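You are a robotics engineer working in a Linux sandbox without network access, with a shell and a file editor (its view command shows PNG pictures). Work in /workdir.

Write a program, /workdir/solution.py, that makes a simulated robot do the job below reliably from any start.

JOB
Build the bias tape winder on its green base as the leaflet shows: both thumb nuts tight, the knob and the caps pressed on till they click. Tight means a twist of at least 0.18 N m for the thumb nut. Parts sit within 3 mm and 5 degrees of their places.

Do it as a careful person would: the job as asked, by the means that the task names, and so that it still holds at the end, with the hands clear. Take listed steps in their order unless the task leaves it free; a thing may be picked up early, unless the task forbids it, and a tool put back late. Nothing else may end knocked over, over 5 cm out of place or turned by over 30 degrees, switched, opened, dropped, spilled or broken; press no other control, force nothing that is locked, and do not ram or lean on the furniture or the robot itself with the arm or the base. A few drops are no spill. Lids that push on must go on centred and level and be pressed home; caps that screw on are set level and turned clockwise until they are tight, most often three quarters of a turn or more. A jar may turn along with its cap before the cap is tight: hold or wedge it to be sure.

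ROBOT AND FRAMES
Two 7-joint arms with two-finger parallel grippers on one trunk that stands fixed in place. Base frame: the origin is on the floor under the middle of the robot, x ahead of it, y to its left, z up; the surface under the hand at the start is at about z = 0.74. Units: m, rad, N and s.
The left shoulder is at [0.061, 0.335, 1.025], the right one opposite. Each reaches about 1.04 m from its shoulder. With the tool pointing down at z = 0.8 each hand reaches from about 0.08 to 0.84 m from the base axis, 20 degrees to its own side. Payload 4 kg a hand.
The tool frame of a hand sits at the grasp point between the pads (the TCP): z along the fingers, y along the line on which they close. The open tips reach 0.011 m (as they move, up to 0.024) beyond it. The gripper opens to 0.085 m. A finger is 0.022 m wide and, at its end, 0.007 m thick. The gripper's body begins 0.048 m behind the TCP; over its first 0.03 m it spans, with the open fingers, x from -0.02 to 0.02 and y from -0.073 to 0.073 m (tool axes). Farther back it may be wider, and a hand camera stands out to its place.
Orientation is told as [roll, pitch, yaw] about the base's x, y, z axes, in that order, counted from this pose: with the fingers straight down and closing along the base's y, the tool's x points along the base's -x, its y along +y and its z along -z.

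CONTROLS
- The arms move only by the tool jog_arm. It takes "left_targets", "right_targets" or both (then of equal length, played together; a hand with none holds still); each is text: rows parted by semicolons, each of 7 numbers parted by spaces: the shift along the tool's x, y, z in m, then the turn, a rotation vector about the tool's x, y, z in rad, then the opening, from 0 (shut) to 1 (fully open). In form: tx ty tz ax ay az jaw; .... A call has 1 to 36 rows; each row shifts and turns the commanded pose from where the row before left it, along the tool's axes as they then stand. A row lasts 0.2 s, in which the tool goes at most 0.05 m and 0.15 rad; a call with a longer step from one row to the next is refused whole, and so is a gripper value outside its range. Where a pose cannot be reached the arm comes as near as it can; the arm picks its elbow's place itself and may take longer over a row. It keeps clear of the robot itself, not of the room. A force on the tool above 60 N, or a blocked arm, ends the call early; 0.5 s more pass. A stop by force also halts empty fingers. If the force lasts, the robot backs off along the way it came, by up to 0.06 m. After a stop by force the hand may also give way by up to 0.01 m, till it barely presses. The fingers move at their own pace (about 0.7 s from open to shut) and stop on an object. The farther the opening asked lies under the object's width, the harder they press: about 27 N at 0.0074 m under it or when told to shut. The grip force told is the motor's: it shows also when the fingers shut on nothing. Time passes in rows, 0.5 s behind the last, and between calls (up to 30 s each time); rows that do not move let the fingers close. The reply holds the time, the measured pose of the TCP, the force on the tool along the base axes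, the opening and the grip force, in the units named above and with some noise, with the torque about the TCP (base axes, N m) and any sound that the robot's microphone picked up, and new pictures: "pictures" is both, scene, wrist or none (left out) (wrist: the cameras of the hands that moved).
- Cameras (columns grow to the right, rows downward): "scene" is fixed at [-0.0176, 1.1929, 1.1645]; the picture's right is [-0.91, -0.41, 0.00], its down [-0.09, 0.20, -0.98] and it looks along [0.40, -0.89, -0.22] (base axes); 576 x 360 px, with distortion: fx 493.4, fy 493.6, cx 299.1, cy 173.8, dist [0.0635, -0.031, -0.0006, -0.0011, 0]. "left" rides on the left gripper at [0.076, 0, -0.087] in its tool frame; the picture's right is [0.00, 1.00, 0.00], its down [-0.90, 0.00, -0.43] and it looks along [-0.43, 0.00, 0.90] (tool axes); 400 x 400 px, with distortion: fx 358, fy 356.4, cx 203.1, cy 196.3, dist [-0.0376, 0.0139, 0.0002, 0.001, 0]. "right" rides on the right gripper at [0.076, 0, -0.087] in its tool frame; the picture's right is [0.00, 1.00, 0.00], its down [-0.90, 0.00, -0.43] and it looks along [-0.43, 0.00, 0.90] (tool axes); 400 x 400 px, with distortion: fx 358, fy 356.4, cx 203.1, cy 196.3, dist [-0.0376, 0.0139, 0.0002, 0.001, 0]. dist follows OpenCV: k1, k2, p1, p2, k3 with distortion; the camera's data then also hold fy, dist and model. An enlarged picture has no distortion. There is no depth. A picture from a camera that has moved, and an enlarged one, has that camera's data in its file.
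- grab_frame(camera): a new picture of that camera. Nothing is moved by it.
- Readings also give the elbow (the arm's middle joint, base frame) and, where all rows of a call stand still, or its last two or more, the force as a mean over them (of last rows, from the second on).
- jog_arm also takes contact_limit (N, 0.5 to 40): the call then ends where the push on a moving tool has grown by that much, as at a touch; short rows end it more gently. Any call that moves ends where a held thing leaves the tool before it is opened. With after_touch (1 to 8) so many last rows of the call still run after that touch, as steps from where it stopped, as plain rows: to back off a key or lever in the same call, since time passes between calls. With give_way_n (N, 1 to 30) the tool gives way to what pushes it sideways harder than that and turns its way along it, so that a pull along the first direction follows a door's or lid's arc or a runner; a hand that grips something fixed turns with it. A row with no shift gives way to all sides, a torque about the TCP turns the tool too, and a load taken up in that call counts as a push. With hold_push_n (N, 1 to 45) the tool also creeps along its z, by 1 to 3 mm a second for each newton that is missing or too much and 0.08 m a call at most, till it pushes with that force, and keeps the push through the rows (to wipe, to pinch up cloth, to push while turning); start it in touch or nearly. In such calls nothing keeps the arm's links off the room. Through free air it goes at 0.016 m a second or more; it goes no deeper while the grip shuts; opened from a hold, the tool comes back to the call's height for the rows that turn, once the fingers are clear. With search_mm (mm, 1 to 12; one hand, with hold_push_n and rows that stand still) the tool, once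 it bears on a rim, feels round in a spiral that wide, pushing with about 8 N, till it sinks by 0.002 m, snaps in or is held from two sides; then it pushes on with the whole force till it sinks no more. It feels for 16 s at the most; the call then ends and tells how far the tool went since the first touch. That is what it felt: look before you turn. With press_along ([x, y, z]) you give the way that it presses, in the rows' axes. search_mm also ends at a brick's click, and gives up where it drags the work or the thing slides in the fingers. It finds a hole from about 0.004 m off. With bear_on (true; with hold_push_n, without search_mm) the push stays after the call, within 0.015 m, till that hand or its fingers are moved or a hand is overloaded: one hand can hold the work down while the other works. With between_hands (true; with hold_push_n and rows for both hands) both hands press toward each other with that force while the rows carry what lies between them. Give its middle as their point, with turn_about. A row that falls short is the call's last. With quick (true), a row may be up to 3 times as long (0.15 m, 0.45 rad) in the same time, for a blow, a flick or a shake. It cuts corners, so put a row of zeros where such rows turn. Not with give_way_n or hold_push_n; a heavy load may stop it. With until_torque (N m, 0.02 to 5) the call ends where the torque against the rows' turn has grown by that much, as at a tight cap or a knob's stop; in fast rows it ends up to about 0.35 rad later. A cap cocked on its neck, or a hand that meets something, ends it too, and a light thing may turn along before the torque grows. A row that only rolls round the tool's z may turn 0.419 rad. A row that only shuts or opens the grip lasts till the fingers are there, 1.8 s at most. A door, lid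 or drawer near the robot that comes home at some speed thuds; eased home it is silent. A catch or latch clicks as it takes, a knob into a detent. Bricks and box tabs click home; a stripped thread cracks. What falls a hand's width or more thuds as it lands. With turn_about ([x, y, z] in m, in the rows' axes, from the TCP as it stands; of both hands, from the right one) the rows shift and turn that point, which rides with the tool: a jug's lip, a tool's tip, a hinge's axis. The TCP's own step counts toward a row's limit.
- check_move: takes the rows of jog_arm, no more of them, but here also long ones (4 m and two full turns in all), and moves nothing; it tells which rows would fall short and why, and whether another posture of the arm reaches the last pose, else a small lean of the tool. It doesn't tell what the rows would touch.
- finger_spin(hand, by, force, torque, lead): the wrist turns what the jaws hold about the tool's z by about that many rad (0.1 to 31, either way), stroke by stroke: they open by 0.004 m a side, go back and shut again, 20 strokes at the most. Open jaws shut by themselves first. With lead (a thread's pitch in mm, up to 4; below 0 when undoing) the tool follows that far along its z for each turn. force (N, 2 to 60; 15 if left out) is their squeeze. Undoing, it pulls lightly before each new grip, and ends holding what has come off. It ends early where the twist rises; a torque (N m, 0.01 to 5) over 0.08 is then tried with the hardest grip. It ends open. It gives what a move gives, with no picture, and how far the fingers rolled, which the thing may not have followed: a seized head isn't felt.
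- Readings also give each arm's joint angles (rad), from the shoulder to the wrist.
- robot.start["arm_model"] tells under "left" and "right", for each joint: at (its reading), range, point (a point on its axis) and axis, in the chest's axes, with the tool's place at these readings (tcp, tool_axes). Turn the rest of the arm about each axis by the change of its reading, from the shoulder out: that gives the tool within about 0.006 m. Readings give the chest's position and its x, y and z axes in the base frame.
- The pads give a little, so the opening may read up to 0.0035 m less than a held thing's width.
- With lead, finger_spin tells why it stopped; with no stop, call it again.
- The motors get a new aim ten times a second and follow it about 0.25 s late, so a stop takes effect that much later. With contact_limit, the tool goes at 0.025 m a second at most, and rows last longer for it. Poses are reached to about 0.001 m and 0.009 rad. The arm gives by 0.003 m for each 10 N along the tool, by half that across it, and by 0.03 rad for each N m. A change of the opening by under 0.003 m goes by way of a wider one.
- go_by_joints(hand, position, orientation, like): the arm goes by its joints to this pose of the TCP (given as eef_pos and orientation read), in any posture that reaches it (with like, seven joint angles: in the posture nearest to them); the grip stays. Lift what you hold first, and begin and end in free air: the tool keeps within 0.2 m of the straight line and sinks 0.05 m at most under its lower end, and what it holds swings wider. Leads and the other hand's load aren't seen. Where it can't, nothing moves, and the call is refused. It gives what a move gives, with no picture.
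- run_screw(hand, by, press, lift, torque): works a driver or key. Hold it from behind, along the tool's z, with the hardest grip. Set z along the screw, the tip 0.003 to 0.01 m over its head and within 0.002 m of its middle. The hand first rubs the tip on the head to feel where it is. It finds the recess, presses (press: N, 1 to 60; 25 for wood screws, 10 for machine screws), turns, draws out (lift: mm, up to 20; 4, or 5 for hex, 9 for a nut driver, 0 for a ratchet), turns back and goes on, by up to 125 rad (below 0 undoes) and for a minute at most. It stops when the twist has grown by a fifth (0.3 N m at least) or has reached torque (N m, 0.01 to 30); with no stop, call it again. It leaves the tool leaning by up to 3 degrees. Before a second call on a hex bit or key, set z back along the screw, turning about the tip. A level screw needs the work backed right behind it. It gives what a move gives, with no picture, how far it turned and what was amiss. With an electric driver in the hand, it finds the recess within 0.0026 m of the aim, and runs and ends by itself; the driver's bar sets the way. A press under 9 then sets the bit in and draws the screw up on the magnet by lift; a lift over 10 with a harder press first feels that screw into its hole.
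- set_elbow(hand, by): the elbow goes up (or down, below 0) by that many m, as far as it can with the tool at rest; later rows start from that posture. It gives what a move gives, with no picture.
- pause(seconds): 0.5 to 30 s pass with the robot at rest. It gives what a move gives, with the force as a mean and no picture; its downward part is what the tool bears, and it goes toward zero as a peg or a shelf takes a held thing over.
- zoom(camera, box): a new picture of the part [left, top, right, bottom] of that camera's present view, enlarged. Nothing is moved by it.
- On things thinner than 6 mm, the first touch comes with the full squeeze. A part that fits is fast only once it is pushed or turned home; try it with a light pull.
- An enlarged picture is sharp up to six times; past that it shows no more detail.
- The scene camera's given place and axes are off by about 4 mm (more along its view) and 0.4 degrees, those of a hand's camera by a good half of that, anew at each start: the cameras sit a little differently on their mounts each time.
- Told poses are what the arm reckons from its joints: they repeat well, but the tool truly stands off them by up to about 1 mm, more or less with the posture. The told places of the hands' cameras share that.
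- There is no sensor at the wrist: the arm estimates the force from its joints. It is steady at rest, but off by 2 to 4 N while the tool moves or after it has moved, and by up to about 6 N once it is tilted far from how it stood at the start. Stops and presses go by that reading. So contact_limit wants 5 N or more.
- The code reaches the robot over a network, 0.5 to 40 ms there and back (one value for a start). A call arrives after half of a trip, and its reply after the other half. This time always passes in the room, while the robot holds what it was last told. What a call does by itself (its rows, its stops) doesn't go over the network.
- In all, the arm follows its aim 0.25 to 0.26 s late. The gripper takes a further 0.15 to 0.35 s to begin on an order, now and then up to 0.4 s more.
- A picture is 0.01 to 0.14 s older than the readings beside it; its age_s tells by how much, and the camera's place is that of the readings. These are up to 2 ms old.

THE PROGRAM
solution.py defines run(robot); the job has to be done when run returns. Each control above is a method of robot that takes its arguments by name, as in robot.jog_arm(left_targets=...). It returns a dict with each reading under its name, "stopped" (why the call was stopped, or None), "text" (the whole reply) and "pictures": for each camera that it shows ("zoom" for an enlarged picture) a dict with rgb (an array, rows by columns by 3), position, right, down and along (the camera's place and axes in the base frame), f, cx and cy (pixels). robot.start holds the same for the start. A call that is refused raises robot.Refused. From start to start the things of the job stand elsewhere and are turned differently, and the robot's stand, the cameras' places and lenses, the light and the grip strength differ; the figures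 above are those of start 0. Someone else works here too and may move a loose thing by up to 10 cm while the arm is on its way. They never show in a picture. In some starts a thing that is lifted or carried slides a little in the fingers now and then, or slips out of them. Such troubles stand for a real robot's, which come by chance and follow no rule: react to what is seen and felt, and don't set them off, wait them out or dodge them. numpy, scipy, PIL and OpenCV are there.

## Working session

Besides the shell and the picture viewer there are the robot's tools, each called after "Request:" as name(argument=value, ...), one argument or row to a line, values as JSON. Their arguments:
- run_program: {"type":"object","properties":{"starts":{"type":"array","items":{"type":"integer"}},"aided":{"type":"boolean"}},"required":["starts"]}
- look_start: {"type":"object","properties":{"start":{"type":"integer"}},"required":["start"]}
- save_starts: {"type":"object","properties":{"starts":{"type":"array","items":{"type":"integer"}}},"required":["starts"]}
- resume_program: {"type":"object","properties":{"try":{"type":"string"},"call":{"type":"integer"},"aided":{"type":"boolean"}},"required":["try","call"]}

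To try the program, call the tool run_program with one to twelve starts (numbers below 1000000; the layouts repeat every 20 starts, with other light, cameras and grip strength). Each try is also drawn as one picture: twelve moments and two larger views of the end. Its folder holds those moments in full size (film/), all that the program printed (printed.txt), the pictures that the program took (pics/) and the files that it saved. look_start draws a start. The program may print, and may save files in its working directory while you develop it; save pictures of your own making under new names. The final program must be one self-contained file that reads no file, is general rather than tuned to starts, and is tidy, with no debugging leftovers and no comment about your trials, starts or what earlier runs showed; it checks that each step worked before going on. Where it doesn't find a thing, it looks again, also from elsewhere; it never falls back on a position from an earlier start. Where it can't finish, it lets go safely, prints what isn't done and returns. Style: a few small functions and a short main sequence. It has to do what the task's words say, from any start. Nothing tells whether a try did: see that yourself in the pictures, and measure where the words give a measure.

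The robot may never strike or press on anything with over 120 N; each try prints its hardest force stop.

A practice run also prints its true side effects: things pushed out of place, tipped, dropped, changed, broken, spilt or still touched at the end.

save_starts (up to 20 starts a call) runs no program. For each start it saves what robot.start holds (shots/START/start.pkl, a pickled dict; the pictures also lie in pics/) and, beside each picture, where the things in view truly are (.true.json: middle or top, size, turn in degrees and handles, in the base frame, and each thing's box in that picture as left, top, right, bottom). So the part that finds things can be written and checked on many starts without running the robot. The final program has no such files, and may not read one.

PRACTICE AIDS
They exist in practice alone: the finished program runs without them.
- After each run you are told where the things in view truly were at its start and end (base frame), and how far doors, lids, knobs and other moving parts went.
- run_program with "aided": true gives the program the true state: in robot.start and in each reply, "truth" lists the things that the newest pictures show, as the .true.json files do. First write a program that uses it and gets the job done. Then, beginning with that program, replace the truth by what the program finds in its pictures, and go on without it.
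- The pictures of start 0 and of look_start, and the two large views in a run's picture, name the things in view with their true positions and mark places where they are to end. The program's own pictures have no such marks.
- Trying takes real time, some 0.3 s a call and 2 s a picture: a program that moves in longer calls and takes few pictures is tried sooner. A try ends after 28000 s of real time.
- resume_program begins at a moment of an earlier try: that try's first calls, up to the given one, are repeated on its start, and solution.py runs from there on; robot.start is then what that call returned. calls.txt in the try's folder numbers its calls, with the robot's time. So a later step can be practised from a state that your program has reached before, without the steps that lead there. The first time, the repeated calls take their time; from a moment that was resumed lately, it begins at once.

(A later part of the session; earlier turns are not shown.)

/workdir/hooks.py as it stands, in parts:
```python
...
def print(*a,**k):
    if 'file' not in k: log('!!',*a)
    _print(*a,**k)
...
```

Request:
run_program(
  starts=[100,101,102,103,104,105,106,107,108,109,110,111],
)

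```text
start 100: the program ran to its end; ended at 1224 s after 509 calls; force stops 0; side effects: none; picture: runs/027_start100/film.png
truly, at the start (base frame, m): thrust collar middle [0.398, 0.368, 0.745], turned -70.0 degrees; thrust collar middle [0.737, 0.205, 0.745], turned -124.0 degrees; thrust collar middle [0.36, 0.06, 0.745], turned -48.0 degrees; large gear middle [0.463, 0.217, 0.762], turned 104.0 degrees; idler gear middle [0.637, 0.156, 0.751], turned 45.0 degrees; small gear middle [0.337, 0.358, 0.762], turned -146.0 degrees; bridge pillar middle [0.343, 0.264, 0.756], turned 44.0 degrees; bridge pillar middle [0.549, 0.171, 0.756], turned -128.0 degrees; bridge plate middle [0.613, -0.08, 0.744], turned 61.0 degrees; crank arm middle [0.353, -0.031, 0.756], turned 52.0 degrees; lower reel flange middle [0.663, -0.413, 0.748], turned -167.0 degrees; reel core middle [0.611, -0.294, 0.752], turned -103.0 degrees; upper reel flange middle [0.463, -0.312, 0.748], turned 12.0 degrees; guide roller middle [0.379, -0.307, 0.756], turned 17.0 degrees; thumb nut middle [0.322, 0.132, 0.748], turned -155.0 degrees; thumb nut middle [0.336, -0.149, 0.748], turned 147.0 degrees
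truly, at the end (base frame, m): thrust collar middle [0.467, -0.043, 0.759], turned -115.0 degrees; thrust collar middle [0.467, -0.095, 0.759], turned -157.0 degrees; thrust collar middle [0.467, 0.033, 0.759], turned -63.0 degrees; large gear middle [0.467, 0.033, 0.787], turned 92.0 degrees; idler gear middle [0.467, -0.043, 0.775], turned 24.0 degrees; small gear middle [0.467, -0.095, 0.786], turned -179.0 degrees; bridge pillar middle [0.467, -0.177, 0.77], turned -86.0 degrees; bridge pillar middle [0.467, 0.108, 0.77], turned -135.0 degrees; bridge plate middle [0.467, -0.034, 0.791], turned -90.0 degrees; crank arm middle [0.468, 0.014, 0.813], turned -88.0 degrees; lower reel flange middle [0.467, -0.095, 0.805], turned -89.0 degrees; reel core middle [0.467, -0.095, 0.813], turned -72.0 degrees; upper reel flange middle [0.467, -0.095, 0.834], turned 42.0 degrees; guide roller middle [0.423, -0.142, 0.81], turned 40.0 degrees; thumb nut middle [0.467, 0.108, 0.803], turned 160.0 degrees; thumb nut middle [0.467, -0.177, 0.803], turned 150.0 degrees
the small gear is not where it was; looking for it
a part has slipped out of the right hand; looking for it
the winder is built

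start 101: the program ran to its end; ended at 1080 s after 472 calls; force stops 0; side effects: none; picture: runs/027_start101/film.png
truly, at the start (base frame, m): thrust collar middle [0.571, 0.299, 0.745], turned 136.0 degrees; thrust collar middle [0.532, 0.356, 0.745], turned -104.0 degrees; thrust collar middle [0.511, 0.309, 0.745], turned -58.0 degrees; large gear middle [0.414, 0.181, 0.762], turned 73.0 degrees; idler gear middle [0.564, 0.182, 0.751], turned -3.0 degrees; small gear middle [0.311, 0.221, 0.762], turned 8.0 degrees; bridge pillar middle [0.398, 0.31, 0.756], turned -42.0 degrees; bridge pillar middle [0.647, 0.132, 0.756], turned 133.0 degrees; bridge plate middle [0.605, -0.059, 0.744], turned -90.0 degrees; crank arm middle [0.347, -0.076, 0.756], turned 157.0 degrees; lower reel flange middle [0.375, -0.28, 0.748], turned 24.0 degrees; reel core middle [0.535, -0.349, 0.752], turned -11.0 degrees; upper reel flange middle [0.643, -0.42, 0.748], turned 153.0 degrees; guide roller middle [0.584, -0.325, 0.756], turned -178.0 degrees; thumb nut middle [0.325, 0.03, 0.748], turned -131.0 degrees; thumb nut middle [0.543, 0.101, 0.748], turned -77.0 degrees
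truly, at the end (base frame, m): thrust collar middle [0.467, 0.033, 0.759], turned 110.0 degrees; thrust collar middle [0.467, -0.095, 0.759], turned -156.0 degrees; thrust collar middle [0.467, -0.043, 0.759], turned -87.0 degrees; large gear middle [0.467, 0.033, 0.787], turned 92.0 degrees; idler gear middle [0.467, -0.043, 0.775], turned -25.0 degrees; small gear middle [0.467, -0.095, 0.786], turned 0.0 degrees; bridge pillar middle [0.467, -0.177, 0.77], turned -85.0 degrees; bridge pillar middle [0.467, 0.108, 0.77], turned 135.0 degrees; bridge plate middle [0.467, -0.035, 0.791], turned -90.0 degrees; crank arm middle [0.468, 0.014, 0.813], turned -88.0 degrees; lower reel flange middle [0.467, -0.095, 0.805], turned 0.0 degrees; reel core middle [0.467, -0.095, 0.813], turned 22.0 degrees; upper reel flange middle [0.467, -0.095, 0.834], turned -161.0 degrees; guide roller middle [0.423, -0.142, 0.81], turned 165.0 degrees; thumb nut middle [0.467, 0.108, 0.803], turned 158.0 degrees; thumb nut middle [0.467, -0.177, 0.803], turned -102.0 degrees
the bridge plate does not show in its place; looking for it
the winder is built

start 102: the program ran to its end; ended at 1257 s after 529 calls; force stops 0; side effects: none; picture: runs/027_start102/film.png
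truly, at the start (base frame, m): thrust collar middle [0.4, 0.09, 0.745], turned 52.0 degrees; thrust collar middle [0.478, 0.33, 0.745], turned -95.0 degrees; thrust collar middle [0.406, 0.453, 0.745], turned -145.0 degrees; large gear middle [0.613, 0.286, 0.762], turned -160.0 degrees; idler gear middle [0.827, 0.445, 0.751], turned 113.0 degrees; small gear middle [0.449, 0.396, 0.762], turned 11.0 degrees; bridge pillar middle [0.598, 0.43, 0.756], turned 59.0 degrees; bridge pillar middle [0.581, 0.366, 0.756], turned 87.0 degrees; bridge plate middle [0.709, 0.121, 0.744], turned -91.0 degrees; crank arm middle [0.403, 0.249, 0.756], turned 1.0 degrees; lower reel flange middle [0.401, -0.273, 0.748], turned -121.0 degrees; reel core middle [0.539, -0.326, 0.752], turned -95.0 degrees; upper reel flange middle [0.727, -0.193, 0.748], turned -1.0 degrees; guide roller middle [0.632, -0.3, 0.756], turned 52.0 degrees; thumb nut middle [0.447, -0.037, 0.748], turned 83.0 degrees; thumb nut middle [0.521, -0.18, 0.748], turned -165.0 degrees
truly, at the end (base frame, m): thrust collar middle [0.567, 0.133, 0.759], turned 65.0 degrees; thrust collar middle [0.567, 0.057, 0.759], turned -96.0 degrees; thrust collar middle [0.567, 0.005, 0.759], turned -177.0 degrees; large gear middle [0.567, 0.133, 0.787], turned 180.0 degrees; idler gear middle [0.567, 0.057, 0.775], turned 42.0 degrees; small gear middle [0.567, 0.005, 0.786], turned -2.0 degrees; bridge pillar middle [0.567, -0.077, 0.77], turned 6.0 degrees; bridge pillar middle [0.567, 0.208, 0.77], turned 69.0 degrees; bridge plate middle [0.567, 0.066, 0.791], turned -90.0 degrees; crank arm middle [0.567, 0.114, 0.813], turned -90.0 degrees; lower reel flange middle [0.567, 0.005, 0.805], turned -92.0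 degrees; reel core middle [0.567, 0.005, 0.813], turned -61.0 degrees; upper reel flange middle [0.567, 0.005, 0.834], turned 13.0 degrees; guide roller middle [0.523, -0.042, 0.81], turned -58.0 degrees; thumb nut middle [0.567, 0.208, 0.803], turned 100.0 degrees; thumb nut middle [0.567, -0.077, 0.803], turned -180.0 degrees
a part has slipped out of the left hand; looking for it
a part has slipped out of the right hand; looking for it
the winder is built

start 103: the program ran to its end; ended at 1081 s after 464 calls; force stops 0; side effects: none; picture: runs/027_start103/film.png
truly, at the start (base frame, m): thrust collar middle [0.473, 0.428, 0.745], turned 169.0 degrees; thrust collar middle [0.382, 0.242, 0.745], turned -126.0 degrees; thrust collar middle [0.741, 0.422, 0.745], turned 162.0 degrees; large gear middle [0.538, 0.313, 0.762], turned -53.0 degrees; idler gear middle [0.684, 0.317, 0.751], turned -89.0 degrees; small gear middle [0.614, 0.466, 0.762], turned 39.0 degrees; bridge pillar middle [0.437, 0.181, 0.756], turned 80.0 degrees; bridge pillar middle [0.365, 0.337, 0.756], turned 95.0 degrees; bridge plate middle [0.688, 0.049, 0.744], turned -80.0 degrees; crank arm middle [0.391, -0.086, 0.756], turned -171.0 degrees; lower reel flange middle [0.431, -0.293, 0.748], turned -150.0 degrees; reel core middle [0.463, -0.185, 0.752], turned -53.0 degrees; upper reel flange middle [0.698, -0.197, 0.748], turned 169.0 degrees; guide roller middle [0.571, -0.233, 0.756], turned 178.0 degrees; thumb nut middle [0.369, 0.294, 0.748], turned 0.0 degrees; thumb nut middle [0.412, 0.033, 0.748], turned -139.0 degrees
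truly, at the end (base frame, m): thrust collar middle [0.517, 0.057, 0.759], turned 120.0 degrees; thrust collar middle [0.517, 0.133, 0.759], turned -142.0 degrees; thrust collar middle [0.517, 0.004, 0.759], turned 90.0 degrees; large gear middle [0.517, 0.133, 0.787], turned -91.0 degrees; idler gear middle [0.517, 0.057, 0.775], turned -120.0 degrees; small gear middle [0.517, 0.005, 0.786], turned -4.0 degrees; bridge pillar middle [0.517, 0.208, 0.77], turned -11.0 degrees; bridge pillar middle [0.517, -0.077, 0.77], turned 64.0 degrees; bridge plate middle [0.517, 0.066, 0.791], turned -90.0 degrees; crank arm middle [0.517, 0.114, 0.813], turned -91.0 degrees; lower reel flange middle [0.517, 0.005, 0.805], turned -94.0 degrees; reel core middle [0.517, 0.006, 0.813], turned -36.0 degrees; upper reel flange middle [0.517, 0.005, 0.834], turned -162.0 degrees; guide roller middle [0.473, -0.042, 0.81], turned -165.0 degrees; thumb nut middle [0.517, -0.077, 0.803], turned -22.0 degrees; thumb nut middle [0.517, 0.208, 0.803], turned 168.0 degrees
the thrust collar is not where it was; looking for it
the winder is built

start 104: the program ran to its end; ended at 1117 s after 489 calls; force stops 0; side effects: none; picture: runs/027_start104/film.png
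truly, at the start (base frame, m): thrust collar middle [0.464, 0.483, 0.745], turned -110.0 degrees; thrust collar middle [0.36, 0.491, 0.745], turned 32.0 degrees; thrust collar middle [0.516, 0.463, 0.745], turned 30.0 degrees; large gear middle [0.493, 0.33, 0.762], turned 88.0 degrees; idler gear middle [0.668, 0.215, 0.751], turned 89.0 degrees; small gear middle [0.407, 0.203, 0.762], turned -109.0 degrees; bridge pillar middle [0.404, 0.274, 0.756], turned 179.0 degrees; bridge pillar middle [0.687, 0.344, 0.756], turned 73.0 degrees; bridge plate middle [0.716, -0.203, 0.744], turned 89.0 degrees; crank arm middle [0.412, 0.027, 0.756], turned 104.0 degrees; lower reel flange middle [0.46, -0.215, 0.748], turned -91.0 degrees; reel core middle [0.653, 0.036, 0.752], turned -167.0 degrees; upper reel flange middle [0.622, -0.235, 0.748], turned -83.0 degrees; guide roller middle [0.466, -0.123, 0.756], turned 30.0 degrees; thumb nut middle [0.364, 0.135, 0.748], turned 26.0 degrees; thumb nut middle [0.359, -0.068, 0.748], turned -35.0 degrees
truly, at the end (base frame, m): thrust collar middle [0.517, 0.133, 0.759], turned -15.0 degrees; large gear middle [0.517, 0.133, 0.787], turned 91.0 degrees; idler gear middle [0.517, 0.057, 0.775], turned 74.0 degrees; small gear middle [0.517, 0.005, 0.786], turned -89.0 degrees; bridge pillar middle [0.517, -0.077, 0.77], turned 146.0 degrees; bridge pillar middle [0.517, 0.208, 0.77], turned 56.0 degrees; bridge plate middle [0.517, 0.065, 0.791], turned -90.0 degrees; crank arm middle [0.518, 0.114, 0.813], turned -89.0 degrees; lower reel flange middle [0.517, 0.005, 0.805], turned -89.0 degrees; reel core middle [0.517, 0.004, 0.813], turned 179.0 degrees; upper reel flange middle [0.517, 0.005, 0.834], turned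 -53.0 degrees; guide roller middle [0.473, -0.042, 0.81], turned 122.0 degrees; thumb nut middle [0.517, -0.077, 0.803], turned -1.0 degrees; thumb nut middle [0.517, 0.208, 0.803], turned -30.0 degrees; crank knob middle [0.518, 0.088, 0.827], turned -90.0 degrees; axle cap middle [0.517, 0.005, 0.852], turned 165.0 degrees
the thrust collar is not where it was; looking for it
the winder is built

start 105: the program ran to its end; ended at 1597 s after 658 calls; force stops 0; side effects: none; picture: runs/027_start105/film.png
truly, at the start (base frame, m): thrust collar middle [0.26, 0.012, 0.745], turned 104.0 degrees; thrust collar middle [0.231, 0.128, 0.745], turned 88.0 degrees; thrust collar middle [0.276, -0.064, 0.745], turned 85.0 degrees; large gear middle [0.367, 0.143, 0.762], turned -105.0 degrees; idler gear middle [0.51, 0.155, 0.751], turned -138.0 degrees; small gear middle [0.626, 0.22, 0.762], turned 161.0 degrees; bridge pillar middle [0.286, 0.104, 0.756], turned 86.0 degrees; bridge pillar middle [0.398, 0.303, 0.756], turned -156.0 degrees; bridge plate middle [0.608, -0.035, 0.744], turned -89.0 degrees; crank arm middle [0.259, -0.144, 0.756], turned -80.0 degrees; lower reel flange middle [0.476, -0.493, 0.748], turned 150.0 degrees; reel core middle [0.465, -0.327, 0.752], turned 162.0 degrees; upper reel flange middle [0.338, -0.336, 0.748], turned 180.0 degrees; guide roller middle [0.31, -0.192, 0.756], turned 25.0 degrees; thumb nut middle [0.332, -0.054, 0.748], turned -98.0 degrees; thumb nut middle [0.518, -0.062, 0.748], turned 151.0 degrees
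truly, at the end (base frame, m): large gear middle [0.417, -0.017, 0.787], turned -89.0 degrees; idler gear middle [0.417, -0.093, 0.775], turned -171.0 degrees; small gear middle [0.417, -0.145, 0.786], turned 90.0 degrees; bridge pillar middle [0.417, 0.058, 0.77], turned 67.0 degrees; bridge pillar middle [0.417, -0.227, 0.77], turned 147.0 degrees; bridge plate middle [0.417, -0.085, 0.791], turned -90.0 degrees; crank arm middle [0.418, -0.036, 0.813], turned -89.0 degrees; lower reel flange middle [0.417, -0.144, 0.805], turned 180.0 degrees; reel core middle [0.417, -0.144, 0.813], turned -170.0 degrees; upper reel flange middle [0.417, -0.145, 0.834], turned -151.0 degrees; guide roller middle [0.373, -0.192, 0.81], turned 72.0 degrees; thumb nut middle [0.417, -0.227, 0.803], turned -150.0 degrees; thumb nut middle [0.417, 0.058, 0.803], turned 135.0 degrees; crank knob middle [0.418, -0.062, 0.827], turned -47.0 degrees; axle cap middle [0.417, -0.017, 0.819], turned -90.0 degrees; axle cap middle [0.417, -0.145, 0.852], turned 173.0 degrees
a part has slipped out of the left hand; looking for it
a part has slipped out of the left hand; looking for it
the bridge plate is not where it was; looking for it
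the fingers missed the bridge plate; looking for it
the thumb nut is not where it was; looking for it
the crank arm is not where it was; looking for it
the cap is not where it was; looking for it
the winder is built

start 106: the program ran to its end; ended at 1024 s after 440 calls; force stops 0; side effects: none; picture: runs/027_start106/film.png
truly, at the start (base frame, m): thrust collar middle [0.493, 0.452, 0.745], turned -18.0 degrees; thrust collar middle [0.436, 0.365, 0.745], turned 143.0 degrees; thrust collar middle [0.374, 0.137, 0.745], turned -171.0 degrees; large gear middle [0.42, 0.22, 0.762], turned 101.0 degrees; idler gear middle [0.647, 0.264, 0.751], turned -102.0 degrees; small gear middle [0.572, 0.37, 0.762], turned -37.0 degrees; bridge pillar middle [0.754, 0.29, 0.756], turned 111.0 degrees; bridge pillar middle [0.512, 0.238, 0.756], turned 52.0 degrees; bridge plate middle [0.648, -0.019, 0.744], turned -87.0 degrees; crank arm middle [0.341, -0.081, 0.756], turned 138.0 degrees; lower reel flange middle [0.476, -0.243, 0.748], turned -92.0 degrees; reel core middle [0.497, -0.341, 0.752], turned 24.0 degrees; upper reel flange middle [0.678, -0.333, 0.748], turned 37.0 degrees; guide roller middle [0.569, -0.203, 0.756], turned 41.0 degrees; thumb nut middle [0.368, 0.423, 0.748], turned -6.0 degrees; thumb nut middle [0.393, 0.083, 0.748], turned -79.0 degrees
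truly, at the end (base frame, m): thrust collar middle [0.517, -0.045, 0.759], turned 81.0 degrees; large gear middle [0.517, 0.083, 0.787], turned 91.0 degrees; idler gear middle [0.517, 0.007, 0.775], turned -139.0 degrees; small gear middle [0.517, -0.045, 0.786], turned -90.0 degrees; bridge pillar middle [0.517, -0.127, 0.77], turned 72.0 degrees; bridge pillar middle [0.517, 0.158, 0.77], turned 45.0 degrees; bridge plate middle [0.517, 0.016, 0.791], turned -90.0 degrees; crank arm middle [0.518, 0.064, 0.813], turned -89.0 degrees; lower reel flange middle [0.518, -0.045, 0.805], turned -90.0 degrees; reel core middle [0.518, -0.045, 0.813], turned 55.0 degrees; upper reel flange middle [0.517, -0.045, 0.834], turned 66.0 degrees; guide roller middle [0.473, -0.092, 0.81], turned 43.0 degrees; thumb nut middle [0.517, -0.127, 0.803], turned -30.0 degrees; thumb nut middle [0.517, 0.158, 0.803], turned -108.0 degrees; crank knob middle [0.518, 0.038, 0.827], turned 109.0 degrees; axle cap middle [0.517, -0.045, 0.851], turned -93.0 degrees
the winder is built

start 107: the program ran to its end; ended at 1001 s after 436 calls; force stops 0; side effects: none; picture: runs/027_start107/film.png
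truly, at the start (base frame, m): thrust collar middle [0.395, 0.438, 0.745], turned 162.0 degrees; thrust collar middle [0.314, 0.5, 0.745], turned -164.0 degrees; thrust collar middle [0.341, 0.291, 0.745], turned 29.0 degrees; large gear middle [0.441, 0.329, 0.762], turned 99.0 degrees; idler gear middle [0.649, 0.424, 0.751], turned -106.0 degrees; small gear middle [0.542, 0.382, 0.762], turned -180.0 degrees; bridge pillar middle [0.574, 0.291, 0.756], turned -149.0 degrees; bridge pillar middle [0.563, 0.106, 0.756], turned 168.0 degrees; bridge plate middle [0.662, 0.061, 0.744], turned 83.0 degrees; crank arm middle [0.355, 0.035, 0.756], turned -3.0 degrees; lower reel flange middle [0.377, -0.26, 0.748], turned -25.0 degrees; reel core middle [0.501, -0.155, 0.752], turned 103.0 degrees; upper reel flange middle [0.626, -0.175, 0.748], turned -159.0 degrees; guide roller middle [0.522, -0.312, 0.756], turned -35.0 degrees; thumb nut middle [0.351, 0.356, 0.748], turned 145.0 degrees; thumb nut middle [0.56, -0.007, 0.748], turned 76.0 degrees
truly, at the end (base frame, m): thrust collar middle [0.467, 0.183, 0.759], turned 118.0 degrees; thrust collar middle [0.467, 0.055, 0.759], turned 10.0 degrees; large gear middle [0.467, 0.183, 0.787], turned 89.0 degrees; idler gear middle [0.467, 0.107, 0.775], turned -139.0 degrees; small gear middle [0.467, 0.055, 0.786], turned 179.0 degrees; bridge pillar middle [0.467, 0.258, 0.77], turned -163.0 degrees; bridge pillar middle [0.467, -0.027, 0.77], turned 99.0 degrees; bridge plate middle [0.467, 0.115, 0.791], turned -90.0 degrees; crank arm middle [0.467, 0.164, 0.813], turned -91.0 degrees; lower reel flange middle [0.467, 0.055, 0.805], turned -1.0 degrees; reel core middle [0.467, 0.054, 0.813], turned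 120.0 degrees; upper reel flange middle [0.467, 0.055, 0.834], turned -128.0 degrees; guide roller middle [0.423, 0.008, 0.81], turned -36.0 degrees; thumb nut middle [0.467, -0.027, 0.803], turned 107.0 degrees; thumb nut middle [0.467, 0.258, 0.803], turned 68.0 degrees; crank knob middle [0.466, 0.138, 0.827], turned -31.0 degrees
the winder is built

start 108: the program ran to its end; ended at 1128 s after 483 calls; force stops 0; side effects: none; picture: runs/027_start108/film.png
truly, at the start (base frame, m): thrust collar middle [0.74, 0.428, 0.745], turned 149.0 degrees; thrust collar middle [0.489, 0.366, 0.745], turned 44.0 degrees; thrust collar middle [0.728, 0.089, 0.745], turned -4.0 degrees; large gear middle [0.483, 0.282, 0.762], turned 85.0 degrees; idler gear middle [0.833, 0.305, 0.751], turned 47.0 degrees; small gear middle [0.579, 0.31, 0.762], turned -53.0 degrees; bridge pillar middle [0.537, 0.443, 0.756], turned 178.0 degrees; bridge pillar middle [0.679, 0.267, 0.756], turned -50.0 degrees; bridge plate middle [0.667, 0.002, 0.744], turned -94.0 degrees; crank arm middle [0.432, -0.051, 0.756], turned -149.0 degrees; lower reel flange middle [0.493, -0.362, 0.748], turned 13.0 degrees; reel core middle [0.815, -0.355, 0.752], turned -63.0 degrees; upper reel flange middle [0.76, -0.164, 0.748], turned 92.0 degrees; guide roller middle [0.69, -0.251, 0.756], turned 39.0 degrees; thumb nut middle [0.648, 0.388, 0.748], turned 160.0 degrees; thumb nut middle [0.432, 0.12, 0.748], turned 63.0 degrees
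truly, at the end (base frame, m): thrust collar middle [0.567, 0.083, 0.759], turned 14.0 degrees; thrust collar middle [0.567, -0.045, 0.759], turned -22.0 degrees; large gear middle [0.567, 0.083, 0.787], turned 91.0 degrees; idler gear middle [0.567, 0.007, 0.775], turned -8.0 degrees; small gear middle [0.567, -0.045, 0.786], turned -91.0 degrees; bridge pillar middle [0.567, -0.127, 0.77], turned 138.0 degrees; bridge pillar middle [0.567, 0.158, 0.77], turned -61.0 degrees; bridge plate middle [0.567, 0.016, 0.791], turned -90.0 degrees; crank arm middle [0.568, 0.064, 0.813], turned -88.0 degrees; lower reel flange middle [0.567, -0.045, 0.805], turned 89.0 degrees; reel core middle [0.567, -0.045, 0.813], turned -19.0 degrees; upper reel flange middle [0.567, -0.045, 0.834], turned 105.0 degrees; guide roller middle [0.523, -0.092, 0.81], turned 53.0 degrees; thumb nut middle [0.567, 0.158, 0.803], turned 111.0 degrees; thumb nut middle [0.567, -0.127, 0.803], turned 10.0 degrees; crank knob middle [0.569, 0.038, 0.827], turned -170.0 degrees
the large gear is not where it was; looking for it
a part has slipped out of the left hand; looking for it
the winder is built

start 109: the program ran to its end; ended at 1101 s after 457 calls; force stops 0; side effects: none; picture: runs/027_start109/film.png
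truly, at the start (base frame, m): thrust collar middle [0.713, 0.406, 0.745], turned 82.0 degrees; thrust collar middle [0.561, 0.369, 0.745], turned 136.0 degrees; thrust collar middle [0.467, 0.39, 0.745], turned 155.0 degrees; large gear middle [0.441, 0.278, 0.762], turned -77.0 degrees; idler gear middle [0.58, 0.275, 0.751], turned 54.0 degrees; small gear middle [0.395, 0.402, 0.762], turned 138.0 degrees; bridge pillar middle [0.312, 0.101, 0.756], turned 3.0 degrees; bridge pillar middle [0.467, 0.438, 0.756], turned 16.0 degrees; bridge plate middle [0.653, 0.013, 0.744], turned -99.0 degrees; crank arm middle [0.371, 0.011, 0.756], turned 115.0 degrees; lower reel flange middle [0.488, -0.227, 0.748], turned -102.0 degrees; reel core middle [0.468, -0.347, 0.752], turned -14.0 degrees; upper reel flange middle [0.672, -0.361, 0.748], turned 33.0 degrees; guide roller middle [0.702, -0.247, 0.756], turned -63.0 degrees; thumb nut middle [0.337, 0.291, 0.748], turned -28.0 degrees; thumb nut middle [0.359, 0.124, 0.748], turned -92.0 degrees
truly, at the end (base frame, m): thrust collar middle [0.467, 0.007, 0.759], turned 35.0 degrees; thrust collar middle [0.467, 0.083, 0.759], turned 105.0 degrees; thrust collar middle [0.467, -0.045, 0.759], turned 126.0 degrees; large gear middle [0.467, 0.083, 0.787], turned -90.0 degrees; idler gear middle [0.467, 0.007, 0.775], turned 24.0 degrees; small gear middle [0.467, -0.045, 0.786], turned 91.0 degrees; bridge pillar middle [0.467, 0.158, 0.77], turned -4.0 degrees; bridge plate middle [0.467, 0.015, 0.791], turned -90.0 degrees; crank arm middle [0.466, 0.064, 0.813], turned -90.0 degrees; lower reel flange middle [0.467, -0.045, 0.805], turned -89.0 degrees; reel core middle [0.467, -0.045, 0.813], turned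 18.0 degrees; upper reel flange middle [0.467, -0.045, 0.834], turned 78.0 degrees; guide roller middle [0.423, -0.092, 0.81], turned -31.0 degrees; thumb nut middle [0.467, 0.158, 0.803], turned -133.0 degrees; crank knob middle [0.466, 0.038, 0.827], turned 65.0 degrees; axle cap middle [0.467, 0.083, 0.819], turned 84.0 degrees
the small gear is not where it was; looking for it
the winder is built

start 110: the program ran to its end; ended at 1010 s after 436 calls; force stops 0; side effects: none; picture: runs/027_start110/film.png
truly, at the start (base frame, m): thrust collar middle [0.346, 0.29, 0.745], turned 179.0 degrees; thrust collar middle [0.616, -0.119, 0.745], turned 60.0 degrees; thrust collar middle [0.385, 0.282, 0.745], turned 60.0 degrees; large gear middle [0.553, 0.163, 0.762], turned 141.0 degrees; idler gear middle [0.685, 0.168, 0.751], turned -55.0 degrees; small gear middle [0.442, 0.289, 0.762], turned -95.0 degrees; bridge pillar middle [0.346, 0.095, 0.756], turned -25.0 degrees; bridge pillar middle [0.506, 0.26, 0.756], turned -48.0 degrees; bridge plate middle [0.686, -0.077, 0.744], turned -90.0 degrees; crank arm middle [0.41, -0.084, 0.756], turned -11.0 degrees; lower reel flange middle [0.43, -0.383, 0.748], turned 86.0 degrees; reel core middle [0.41, -0.513, 0.752], turned 71.0 degrees; upper reel flange middle [0.573, -0.388, 0.748], turned -122.0 degrees; guide roller middle [0.557, -0.282, 0.756], turned 159.0 degrees; thumb nut middle [0.425, -0.142, 0.748], turned -2.0 degrees; thumb nut middle [0.406, 0.102, 0.748], turned -67.0 degrees
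truly, at the end (base frame, m): thrust collar middle [0.517, -0.145, 0.759], turned 135.0 degrees; thrust collar middle [0.517, -0.017, 0.759], turned 75.0 degrees; thrust collar middle [0.517, -0.093, 0.759], turned 32.0 degrees; large gear middle [0.517, -0.017, 0.787], turned 91.0 degrees; idler gear middle [0.517, -0.093, 0.775], turned -90.0 degrees; small gear middle [0.517, -0.145, 0.786], turned -89.0 degrees; bridge pillar middle [0.517, -0.227, 0.77], turned -90.0 degrees; bridge pillar middle [0.517, 0.058, 0.77], turned -70.0 degrees; bridge plate middle [0.517, -0.084, 0.791], turned -90.0 degrees; crank arm middle [0.517, -0.036, 0.813], turned -89.0 degrees; lower reel flange middle [0.518, -0.145, 0.805], turned 91.0 degrees; reel core middle [0.518, -0.146, 0.813], turned 114.0 degrees; upper reel flange middle [0.517, -0.145, 0.834], turned -92.0 degrees; guide roller middle [0.473, -0.192, 0.81], turned -136.0 degrees; thumb nut middle [0.517, 0.058, 0.803], turned -95.0 degrees; crank knob middle [0.518, -0.062, 0.827], turned 1.0 degrees
the winder is built

start 111: the program ran to its end; ended at 1066 s after 457 calls; force stops 0; side effects: none; picture: runs/027_start111/film.png
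truly, at the start (base frame, m): thrust collar middle [0.4, 0.266, 0.745], turned -16.0 degrees; thrust collar middle [0.45, 0.477, 0.745], turned 161.0 degrees; thrust collar middle [0.655, 0.413, 0.745], turned -169.0 degrees; large gear middle [0.424, 0.365, 0.762], turned 159.0 degrees; idler gear middle [0.757, 0.376, 0.751], turned 92.0 degrees; small gear middle [0.61, 0.215, 0.762], turned 74.0 degrees; bridge pillar middle [0.337, 0.221, 0.756], turned 128.0 degrees; bridge pillar middle [0.642, 0.303, 0.756], turned -9.0 degrees; bridge plate middle [0.706, 0.077, 0.744], turned 102.0 degrees; crank arm middle [0.421, 0.125, 0.756], turned 87.0 degrees; lower reel flange middle [0.463, -0.155, 0.748], turned 42.0 degrees; reel core middle [0.46, -0.277, 0.752], turned 105.0 degrees; upper reel flange middle [0.617, -0.266, 0.748], turned 70.0 degrees; guide roller middle [0.683, -0.154, 0.756], turned -155.0 degrees; thumb nut middle [0.617, 0.116, 0.748], turned 176.0 degrees; thumb nut middle [0.592, -0.009, 0.748], turned -177.0 degrees
truly, at the end (base frame, m): thrust collar middle [0.517, 0.005, 0.759], turned -54.0 degrees; thrust collar middle [0.517, 0.057, 0.759], turned 119.0 degrees; thrust collar middle [0.517, 0.133, 0.759], turned 161.0 degrees; large gear middle [0.517, 0.133, 0.787], turned 91.0 degrees; idler gear middle [0.517, 0.057, 0.775], turned 41.0 degrees; small gear middle [0.517, 0.005, 0.786], turned 90.0 degrees; bridge pillar middle [0.517, -0.077, 0.77], turned 98.0 degrees; bridge pillar middle [0.517, 0.208, 0.77], turned -21.0 degrees; bridge plate middle [0.517, 0.065, 0.791], turned -90.0 degrees; crank arm middle [0.518, 0.114, 0.813], turned -89.0 degrees; lower reel flange middle [0.517, 0.005, 0.805], turned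 90.0 degrees; reel core middle [0.517, 0.005, 0.813], turned 133.0 degrees; upper reel flange middle [0.517, 0.005, 0.834], turned 100.0 degrees; guide roller middle [0.473, -0.042, 0.81], turned -137.0 degrees; thumb nut middle [0.517, 0.208, 0.803], turned 152.0 degrees; crank knob middle [0.519, 0.088, 0.827], turned -72.0 degrees
the bridge plate does not show in its place; looking for it
the winder is built
```

```bash
cd /workdir; cp -r src src_v4; ls runs/027_start100 runs/027_start100/film; for r in runs/027_start*; do echo $r snaps $(grep -c "heard:.*snap" $r/trace.txt) other: $(grep -o "heard:.*" $r/trace.txt | sed 's/|.*//' | sort | uniq -c | tr '\n' ' ') spin: $(grep finger_spin $r/trace.txt | grep -c "torque asked")/$(grep -c finger_spin $r/trace.txt) $(grep finger_spin $r/trace.txt | grep -o "about [0-9.]* N m" | tr '\n' ' '); done; grep finger_spin runs/027_start100/trace.txt | cut -c1-600
```

```text
runs/027_start100:
calls.txt
film
film.png
log.pkl
pics
printed.txt
solution.py
states.pkl
trace.txt

runs/027_start100/film:
00_0s.png
01_38s.png
02_64s.png
03_133s.png
04_190s.png
05_271s.png
06_381s.png
07_532s.png
08_734s.png
09_964s.png
10_1071s.png
11_1224s.png
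runs/027_start100 snaps 3 other: 3 heard: snap 1 heard: thud spin: 2/2
runs/027_start101 snaps 3 other: 3 heard: snap spin: 2/2
runs/027_start102 snaps 3 other: 3 heard: snap spin: 2/2
runs/027_start103 snaps 3 other: 3 heard: snap spin: 2/2
runs/027_start104 snaps 3 other: 3 heard: snap spin: 2/2
runs/027_start105 snaps 3 other: 3 heard: snap spin: 2/2
runs/027_start106 snaps 3 other: 3 heard: snap spin: 2/2
runs/027_start107 snaps 3 other: 3 heard: snap spin: 2/2
runs/027_start108 snaps 3 other: 3 heard: snap spin: 2/2
runs/027_start109 snaps 3 other: 3 heard: snap spin: 2/2
runs/027_start110 snaps 3 other: 3 heard: snap spin: 2/2
runs/027_start111 snaps 3 other: 3 heard: snap spin: 2/2
 305  760.4   > finger_spin {'hand': 'right', 'by': 0.6, 'force': 30, 'torque': 0.2} z 820.2 F [-1.0, -0.7, -3.5] T [0.12, -0.13, 0.04] gap 40.70 0.10 fingers rolled: 0.0 | strokes: 2 | stopped: the twist at the wrist rose to the torque asked for
 352  914.9   > finger_spin {'hand': 'left', 'by': 0.6, 'force': 30, 'torque': 0.2} z 820.8 F [1.0, -0.6, -0.7] T [0.21, 0.19, -0.04] gap 41.10 0.10 fingers rolled: 0.017 | strokes: 2 | stopped: the twist at the wrist rose to the torque asked for
```

```bash
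cd /workdir && for s in 101 111; do sed -n '/===== 8 /,/===== 9/p' runs/027_start$s/trace.txt | cut -c1-200; done; echo; grep -B2 -A4 '!!' runs/027_start105/trace.txt | cut -c1-220
```

```text
 190  415.5 ===== 8 bridge plate real 773
 190  415.5   state
 190  415.5   plan left 0.25 leans [0. 0.] drop 0 at [605.4 -58.7 740.   -0.    0.  -90. ] to [ 0.  0. 33.  0.  0.  0.]
 194  421.3   fit 43 inspect l agr 0.82 d [-0.5  0.  -0.  -0.  -0.   0. ]
 198  429.6   fit 44 check_hold l agr 0.71 d [ 0.   0.1  0.1 -0.  -0.2 -0. ]
 200  436.1   sunk short -0.11 F [1.3, -0.4, -0.6] gap 38.00 44.10
 201  436.1   fit 45 check_hold l agr 0.75 d [-0.1  0.1  0.  -0.   0.2  0.1]
 203  441.6   > jog_arm {'contact_limit': 9} z 820.4 F [-1.2, -0.9, 0.2] T [0.11, -0.35, 0.09] gap 38.00 43.30 stopped in row 13 (left hand): CONTACT
 204  443.0   > jog_arm {'contact_limit': 9} z 820.4 F [-0.7, -0.3, -2.3] T [0.03, -0.26, 0.11] gap 38.00 43.60 stopped in row 5 (left hand): CONTACT
 204  443.0   sunk short 9.84 F [-0.7, -0.3, -2.3] gap 38.00 43.60
 207  445.6   fit 46 inspect l agr 0.70 d [ 0.1  0.2 -0.8 -0.   0.2  0. ]
 207  445.6 !! the bridge plate does not show in its place; looking for it
 223  473.5   locate 47 bridge plate from [468. -34. 796.] at [467. -35. 798.] tilt 3 agr [0.8  0.8  0.79]
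 223  473.5   state
 223  473.5   plan right 0.13 leans [0.05 0.  ] drop 0 at [467.4 -35.3 794.5  -0.8  -2.8 -90. ] to [ 0.  0. 33.  0.  0.  0.]
 227  490.9   fit 50 inspect r agr 0.82 d [-0.5 -0.2  0.  -0.   0.  -0. ]
 231  498.0   fit 51 check_hold r agr 0.74 d [-0.5 -0.1  1.  -0.   0.3  0.1]
 233  504.6   sunk short 0.04 F [0.6, 0.9, -2.1] gap 38.00 43.10
 234  504.6   fit 52 check_hold r agr 0.68 d [-0.1 -0.   0.2 -0.   0.3 -0. ]
 236  510.6   sunk short 1.26 F [-1.1, -0.1, 0.0] gap 38.00 42.50
 239  513.4   fit 53 inspect r agr 0.84 d [ 0.3 -0.2 -0.6  0.  -0.  -0. ]
 239  513.4 mounted bridge plate [-0.4  0.5 33.4  0.  -0.  -0. ]
 239  513.4 ===== 9 thumb nut real 923
 167  379.7 ===== 8 bridge plate real 734
 167  379.7   state
 167  379.7   plan left 1.37 leans [0.2 0.2] drop 0 at [705.3  77.4 740.   -0.    0.  101.9] to [ 0.  0. 33.  0.  0.  0.]
 173  392.1   fit 39 inspect l agr 0.86 d [ 0.   0.  -0.   0.  -0.   0.1]
 177  404.7   fit 40 check_hold l agr 0.66 d [-0.2  0.2  0.5 -0.   0.3 -0. ]
 179  411.1   sunk short -1.14 F [1.1, 0.1, -1.9] gap 37.90 24.40
 180  411.1   fit 41 check_hold l agr 0.61 d [-0.2  0.   0.1  0.  -0.1  0. ]
 182  416.4   > jog_arm {'contact_limit': 9} z 821.7 F [0.4, 0.6, -0.8] T [-0.23, 0.14, 0.2] gap 37.90 24.20 stopped in row 12 (left hand): CONTACT
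 183  418.1   > jog_arm {'contact_limit': 9} z 819.0 F [0.9, 0.9, -1.7] T [-0.24, 0.12, 0.34] gap 37.90 24.60 stopped in row 6 (left hand): CONTACT
 184  419.6   > jog_arm {'contact_limit': 9} z 818.9 F [0.6, -0.4, -2.6] T [-0.04, 0.02, 0.3] gap 37.90 24.30 stopped in row 4 (left hand): CONTACT
 184  419.6   sunk short 7.47 F [0.6, -0.4, -2.6] gap 37.90 24.30
 187  422.2   fit 42 inspect l agr 0.67 d [-0.3  0.1  0.2 -0.1 -0.6 -0.2]
 187  422.2 !! the bridge plate does not show in its place; looking for it
 201  443.3   locate 43 bridge plate from [517.  65. 801.] at [517.  66. 799.] tilt 3 agr [0.77 0.78 0.83]
 201  443.3   state
 201  443.3   plan right 0.33 leans [0.05 0.  ] drop 0 at [517.1  65.7 794.6   0.8   2.8 -90.2] to [ 0.  0. 33.  0.  0.  0.]
 207  468.3   fit 46 inspect r agr 0.84 d [ 0.1 -0.2  0.   0.  -0.  -0.2]
 211  476.3   fit 47 check_hold r agr 0.68 d [ 0.2 -0.1  1.4  0.   0.1  0. ]
 213  482.9   sunk short 1.15 F [-0.1, 1.9, -0.8] gap 37.90 23.60
 214  482.9   fit 48 check_hold r agr 0.65 d [-0.1 -0.  -0.1  0.  -0.   0. ]
 216  489.4   sunk short 1.08 F [-0.5, -0.2, 1.4] gap 37.90 24.70
 219  492.7   fit 49 inspect r agr 0.81 d [-0.1 -0.1 -0.4  0.  -0.1  0. ]
 219  492.7 mounted bridge plate [-0.1  0.6 33.6  0.  -0.1  0. ]
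 219  492.7 ===== 9 thumb nut real 892

 131  284.9   fit 31 inspect l agr 0.71 d [-0.1  0.2  0.   0.  -0.   0.3]
 134  293.6   > jog_arm {} z 836.0 F [-0.8, -0.6, 0.9] T [0.22, -0.01, 0.05] gap 13.70 0.10 stopped in row 15 (left hand): the held thing left the tool; the commanded pose is now the measured one
 134  293.6 !! a part has slipped out of the left hand; looking for it
 150  318.5   locate 32 small gear from [508. -52. 763.] at [499. -57. 783.] tilt 113 agr [0.13 0.44 0.13]
 167  382.6   locate 36 small gear from [555.  46. 762.] at [556.  46. 763.] tilt 0 agr [0.68 0.67 0.72]
 167  382.6   state
 171  416.7   fit 39 inspect l agr 0.64 d [-0.1 -0.2  0.   0.  -0.   0. ]
--
 231  538.5   fit 51 inspect l agr 0.82 d [-0.  -0.1  0.  -0.   0.   0.2]
 234  546.9   > jog_arm {} z 881.8 F [-1.3, 0.7, 1.6] T [-0.05, -0.25, -0.05] gap 27.70 0.10 stopped in row 14 (left hand): the held thing left the tool; the commanded pose is now the measured one
 234  546.9 !! a part has slipped out of the left hand; looking for it
 250  571.7   locate 52 bridge plate from [465. -80. 758.] at [453. -84. 761.] tilt 17 agr [0.11 0.29 0.37]
 265  609.2   locate 56 bridge plate from [496. -79. 744.] at [493. -80. 756.] tilt 7 agr [0.29 0.45 0.55]
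 265  609.2   state
 265  609.2   plan right 5.33 leans [0.42 0.4 ] drop 0 at [492.4 -79.8 752.2  -7.2   0.3 -89.3] to [ 0.  0. 33.  0.  0.  0.]
 269  632.8   fit 59 inspect r agr 0.34 d [-0.7  0.2  0.3  0.   0.   0.1]
 269  632.8 !! the bridge plate is not where it was; looking for it
 283  651.8   locate 60 bridge plate from [493. -80. 756.] at [493. -80. 755.] tilt 7 agr [0.27 0.44 0.57]
 283  651.8   state
 283  651.8   plan left 6.57 leans [0.41 0.4 ] drop 0 at [492.1 -79.8 751.3  -7.2   0.3 -89.4] to [ 0.  0. 33.  0.  0.  0.]
 289  679.2   fit 63 inspect l agr 0.42 d [-0.4  0.4 -0.2 -0.1  0.   0.2]
 291  684.0 !! the fingers missed the bridge plate; looking for it
 307  710.7   locate 64 bridge plate from [489. -79. 755.] at [485. -80. 752.] tilt 7 agr [0.52 0.54 0.59]
 307  710.7   state
 307  710.7   DRAG bridge plate [-5.2 67.2 -6.1 -7.2  0.3  0.2]
 311  732.2   > jog_arm {'contact_limit': 9} z 781.2 F [-1.1, 0.0, 1.3] T [0.06, -0.25, -0.03] gap 0.00 34.20 stopped in row 9 (right hand): CONTACT
--
 344  799.6   plan right 0.79 leans [0. 0.] drop 0 at [517.9 -61.8 740.   -0.    0.    7.5] to [-142.6    0.    41.     0.     0.   150. ]
 348  810.9   fit 74 inspect r agr 0.07 d [ 0.2  0.1  0.  -0.   0.   0.1]
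 348  810.9 !! the thumb nut is not where it was; looking for it
 362  829.2   locate 75 thumb nut from [518. -62. 748.] at [538. -59. 749.] tilt 0 agr [0.62 0.81 0.73]
 362  829.2   state
 362  829.2   plan right 0.69 leans [0. 0.] drop 0 at [538.1 -59.  741.    0.    0.    2.2] to [-142.6    0.    41.     0.     0.   120. ]
 366  859.1   fit 78 inspect r agr 0.63 d [-0.  -0.1 -0.   0.   0.  -0.4]
--
 469 1168.5   plan left 0.79 leans [0. 0.] drop 0 at [ 255.6 -127.   740.    -0.     0.   -79.6] to [-67.8   0.   43.    0.    0.    0.7]
 473 1176.2   fit 90 inspect l agr 0.02 d [-0.2  0.3  0.   0.  -0.   0.6]
 473 1176.2 !! the crank arm is not where it was; looking for it
 488 1207.8   > go_by_joints {'hand': 'right'} z 964.8 F [-0.9, -1.0, 1.2] T [0.35, -0.15, 0.01] gap 85.30 0.10 
 490 1209.3   locate 91 crank arm from [ 259. -145.  756.] at [ 233. -146.  760.] tilt 88 agr [0.14 0.18 0.55]
 505 1276.1   locate 95 crank arm from [ 278. -236.  756.] at [ 278. -236.  758.] tilt 0 agr [0.81 0.8  0.78]
 505 1276.1   state
--
 616 1519.4   plan right 0.62 leans [0. 0.] drop 0 at [ 513.4 -113.9  740.     0.     0.     3.5] to [60.1  0.  89.   0.   0.  90. ]
 620 1526.1   fit 119 inspect r agr 0.04 d [-0.1 -0.6  0.  -0.  -0.  -0. ]
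 620 1526.1 !! the cap is not where it was; looking for it
 634 1546.0   locate 120 cap from [ 513. -114.  748.] at [ 531. -115.  749.] tilt 0 agr [0.83 0.85 0.85]
 634 1546.0   state
 634 1546.0   plan right 0.61 leans [0. 0.] drop 0 at [ 531.5 -114.7  740.7    0.    -0.    -0.7] to [60.1  0.  89.   0.   0.  90. ]
 638 1567.6   fit 123 inspect r agr 0.72 d [-0.   0.2  0.  -0.   0.  -0.5]
--
 647 1583.4   fit 125 inspect r agr 0.87 d [ 0.  -0.1  0.1 -0.  -0.   0.8]
 647 1583.4 mounted cap [60.7  0.7 91.1  0.   0.  90.8]
 653 1591.1 !! the winder is built
```

```bash
cd /workdir && python -c "
from PIL import Image
im=Image.open('runs/027_start105/film.png'); print(im.size); print(Image.open('runs/027_start105/film/11_1597s.png').size)"
```

```text
(1280, 1000)
(640, 400)
```

View /workdir/runs/027_start105/film.png

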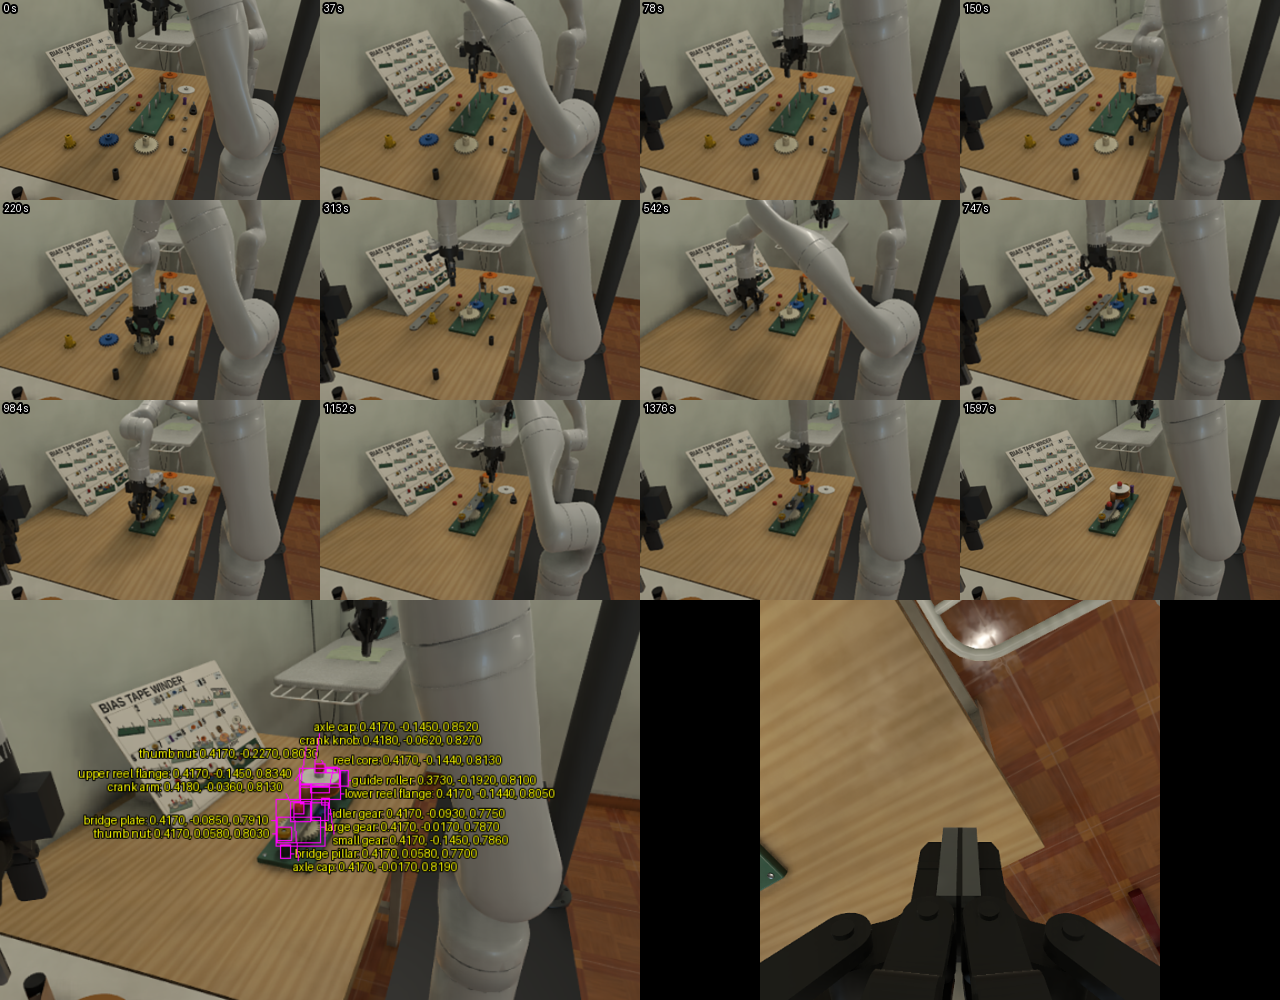

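```bash
cd /workdir && cat > ends.py <<'E'
import sys,glob,cv2,numpy as np
T=[]
for r in sorted(glob.glob(f'runs/{sys.argv[1]}_start*')):
    im=cv2.imread(sorted(glob.glob(r+'/film/*'))[-1]); f=im.astype(float)
    m=((f[...,1]>1.35*f[...,2])&(f[...,1]>1.15*f[...,0])&(f[...,1]>25)).astype(np.uint8)
    n,l,st,c=cv2.connectedComponentsWithStats(cv2.dilate(m,np.ones((9,9)))); k=1+st[1:,4].argmax(); x,y=(st[k,:2]+st[k,2:4]/2).astype(int)
    a=cv2.resize(cv2.getRectSubPix(im,(130,130),(float(x),float(y-10))),(330,330),interpolation=cv2.INTER_CUBIC)
    a=np.clip(a*(130/a.mean()),0,255).astype(np.uint8)
    cv2.putText(a,r.split('start')[1],(4,18),0,.6,(255,255,255),2); T.append(a)
while len(T)%4: T.append(T[0]*0)
cv2.imwrite(f'v/ends_{sys.argv[1]}.png',np.vstack([np.hstack(T[i:i+4]) for i in range(0,len(T),4)]))
E
python ends.py 027; ls v | head -50
```

```text
a.png
b.png
c0.pkl
c10.pkl
c11.pkl
c12.pkl
c16.pkl
c18.pkl
c19.pkl
c2.pkl
c4.pkl
c7.pkl
c8.pkl
c9.pkl
drops.pkl
ends_027.png
nut2.png
o0.txt
o1.txt
plate25.png
s.png
s0.png
s8.png
show.png
t20a.txt
t20b.txt
th0.pkl
th10.pkl
th11.pkl
th12.pkl
th18.pkl
th19.pkl
th2.pkl
th4.pkl
th7.pkl
th8.pkl
th9.pkl
```

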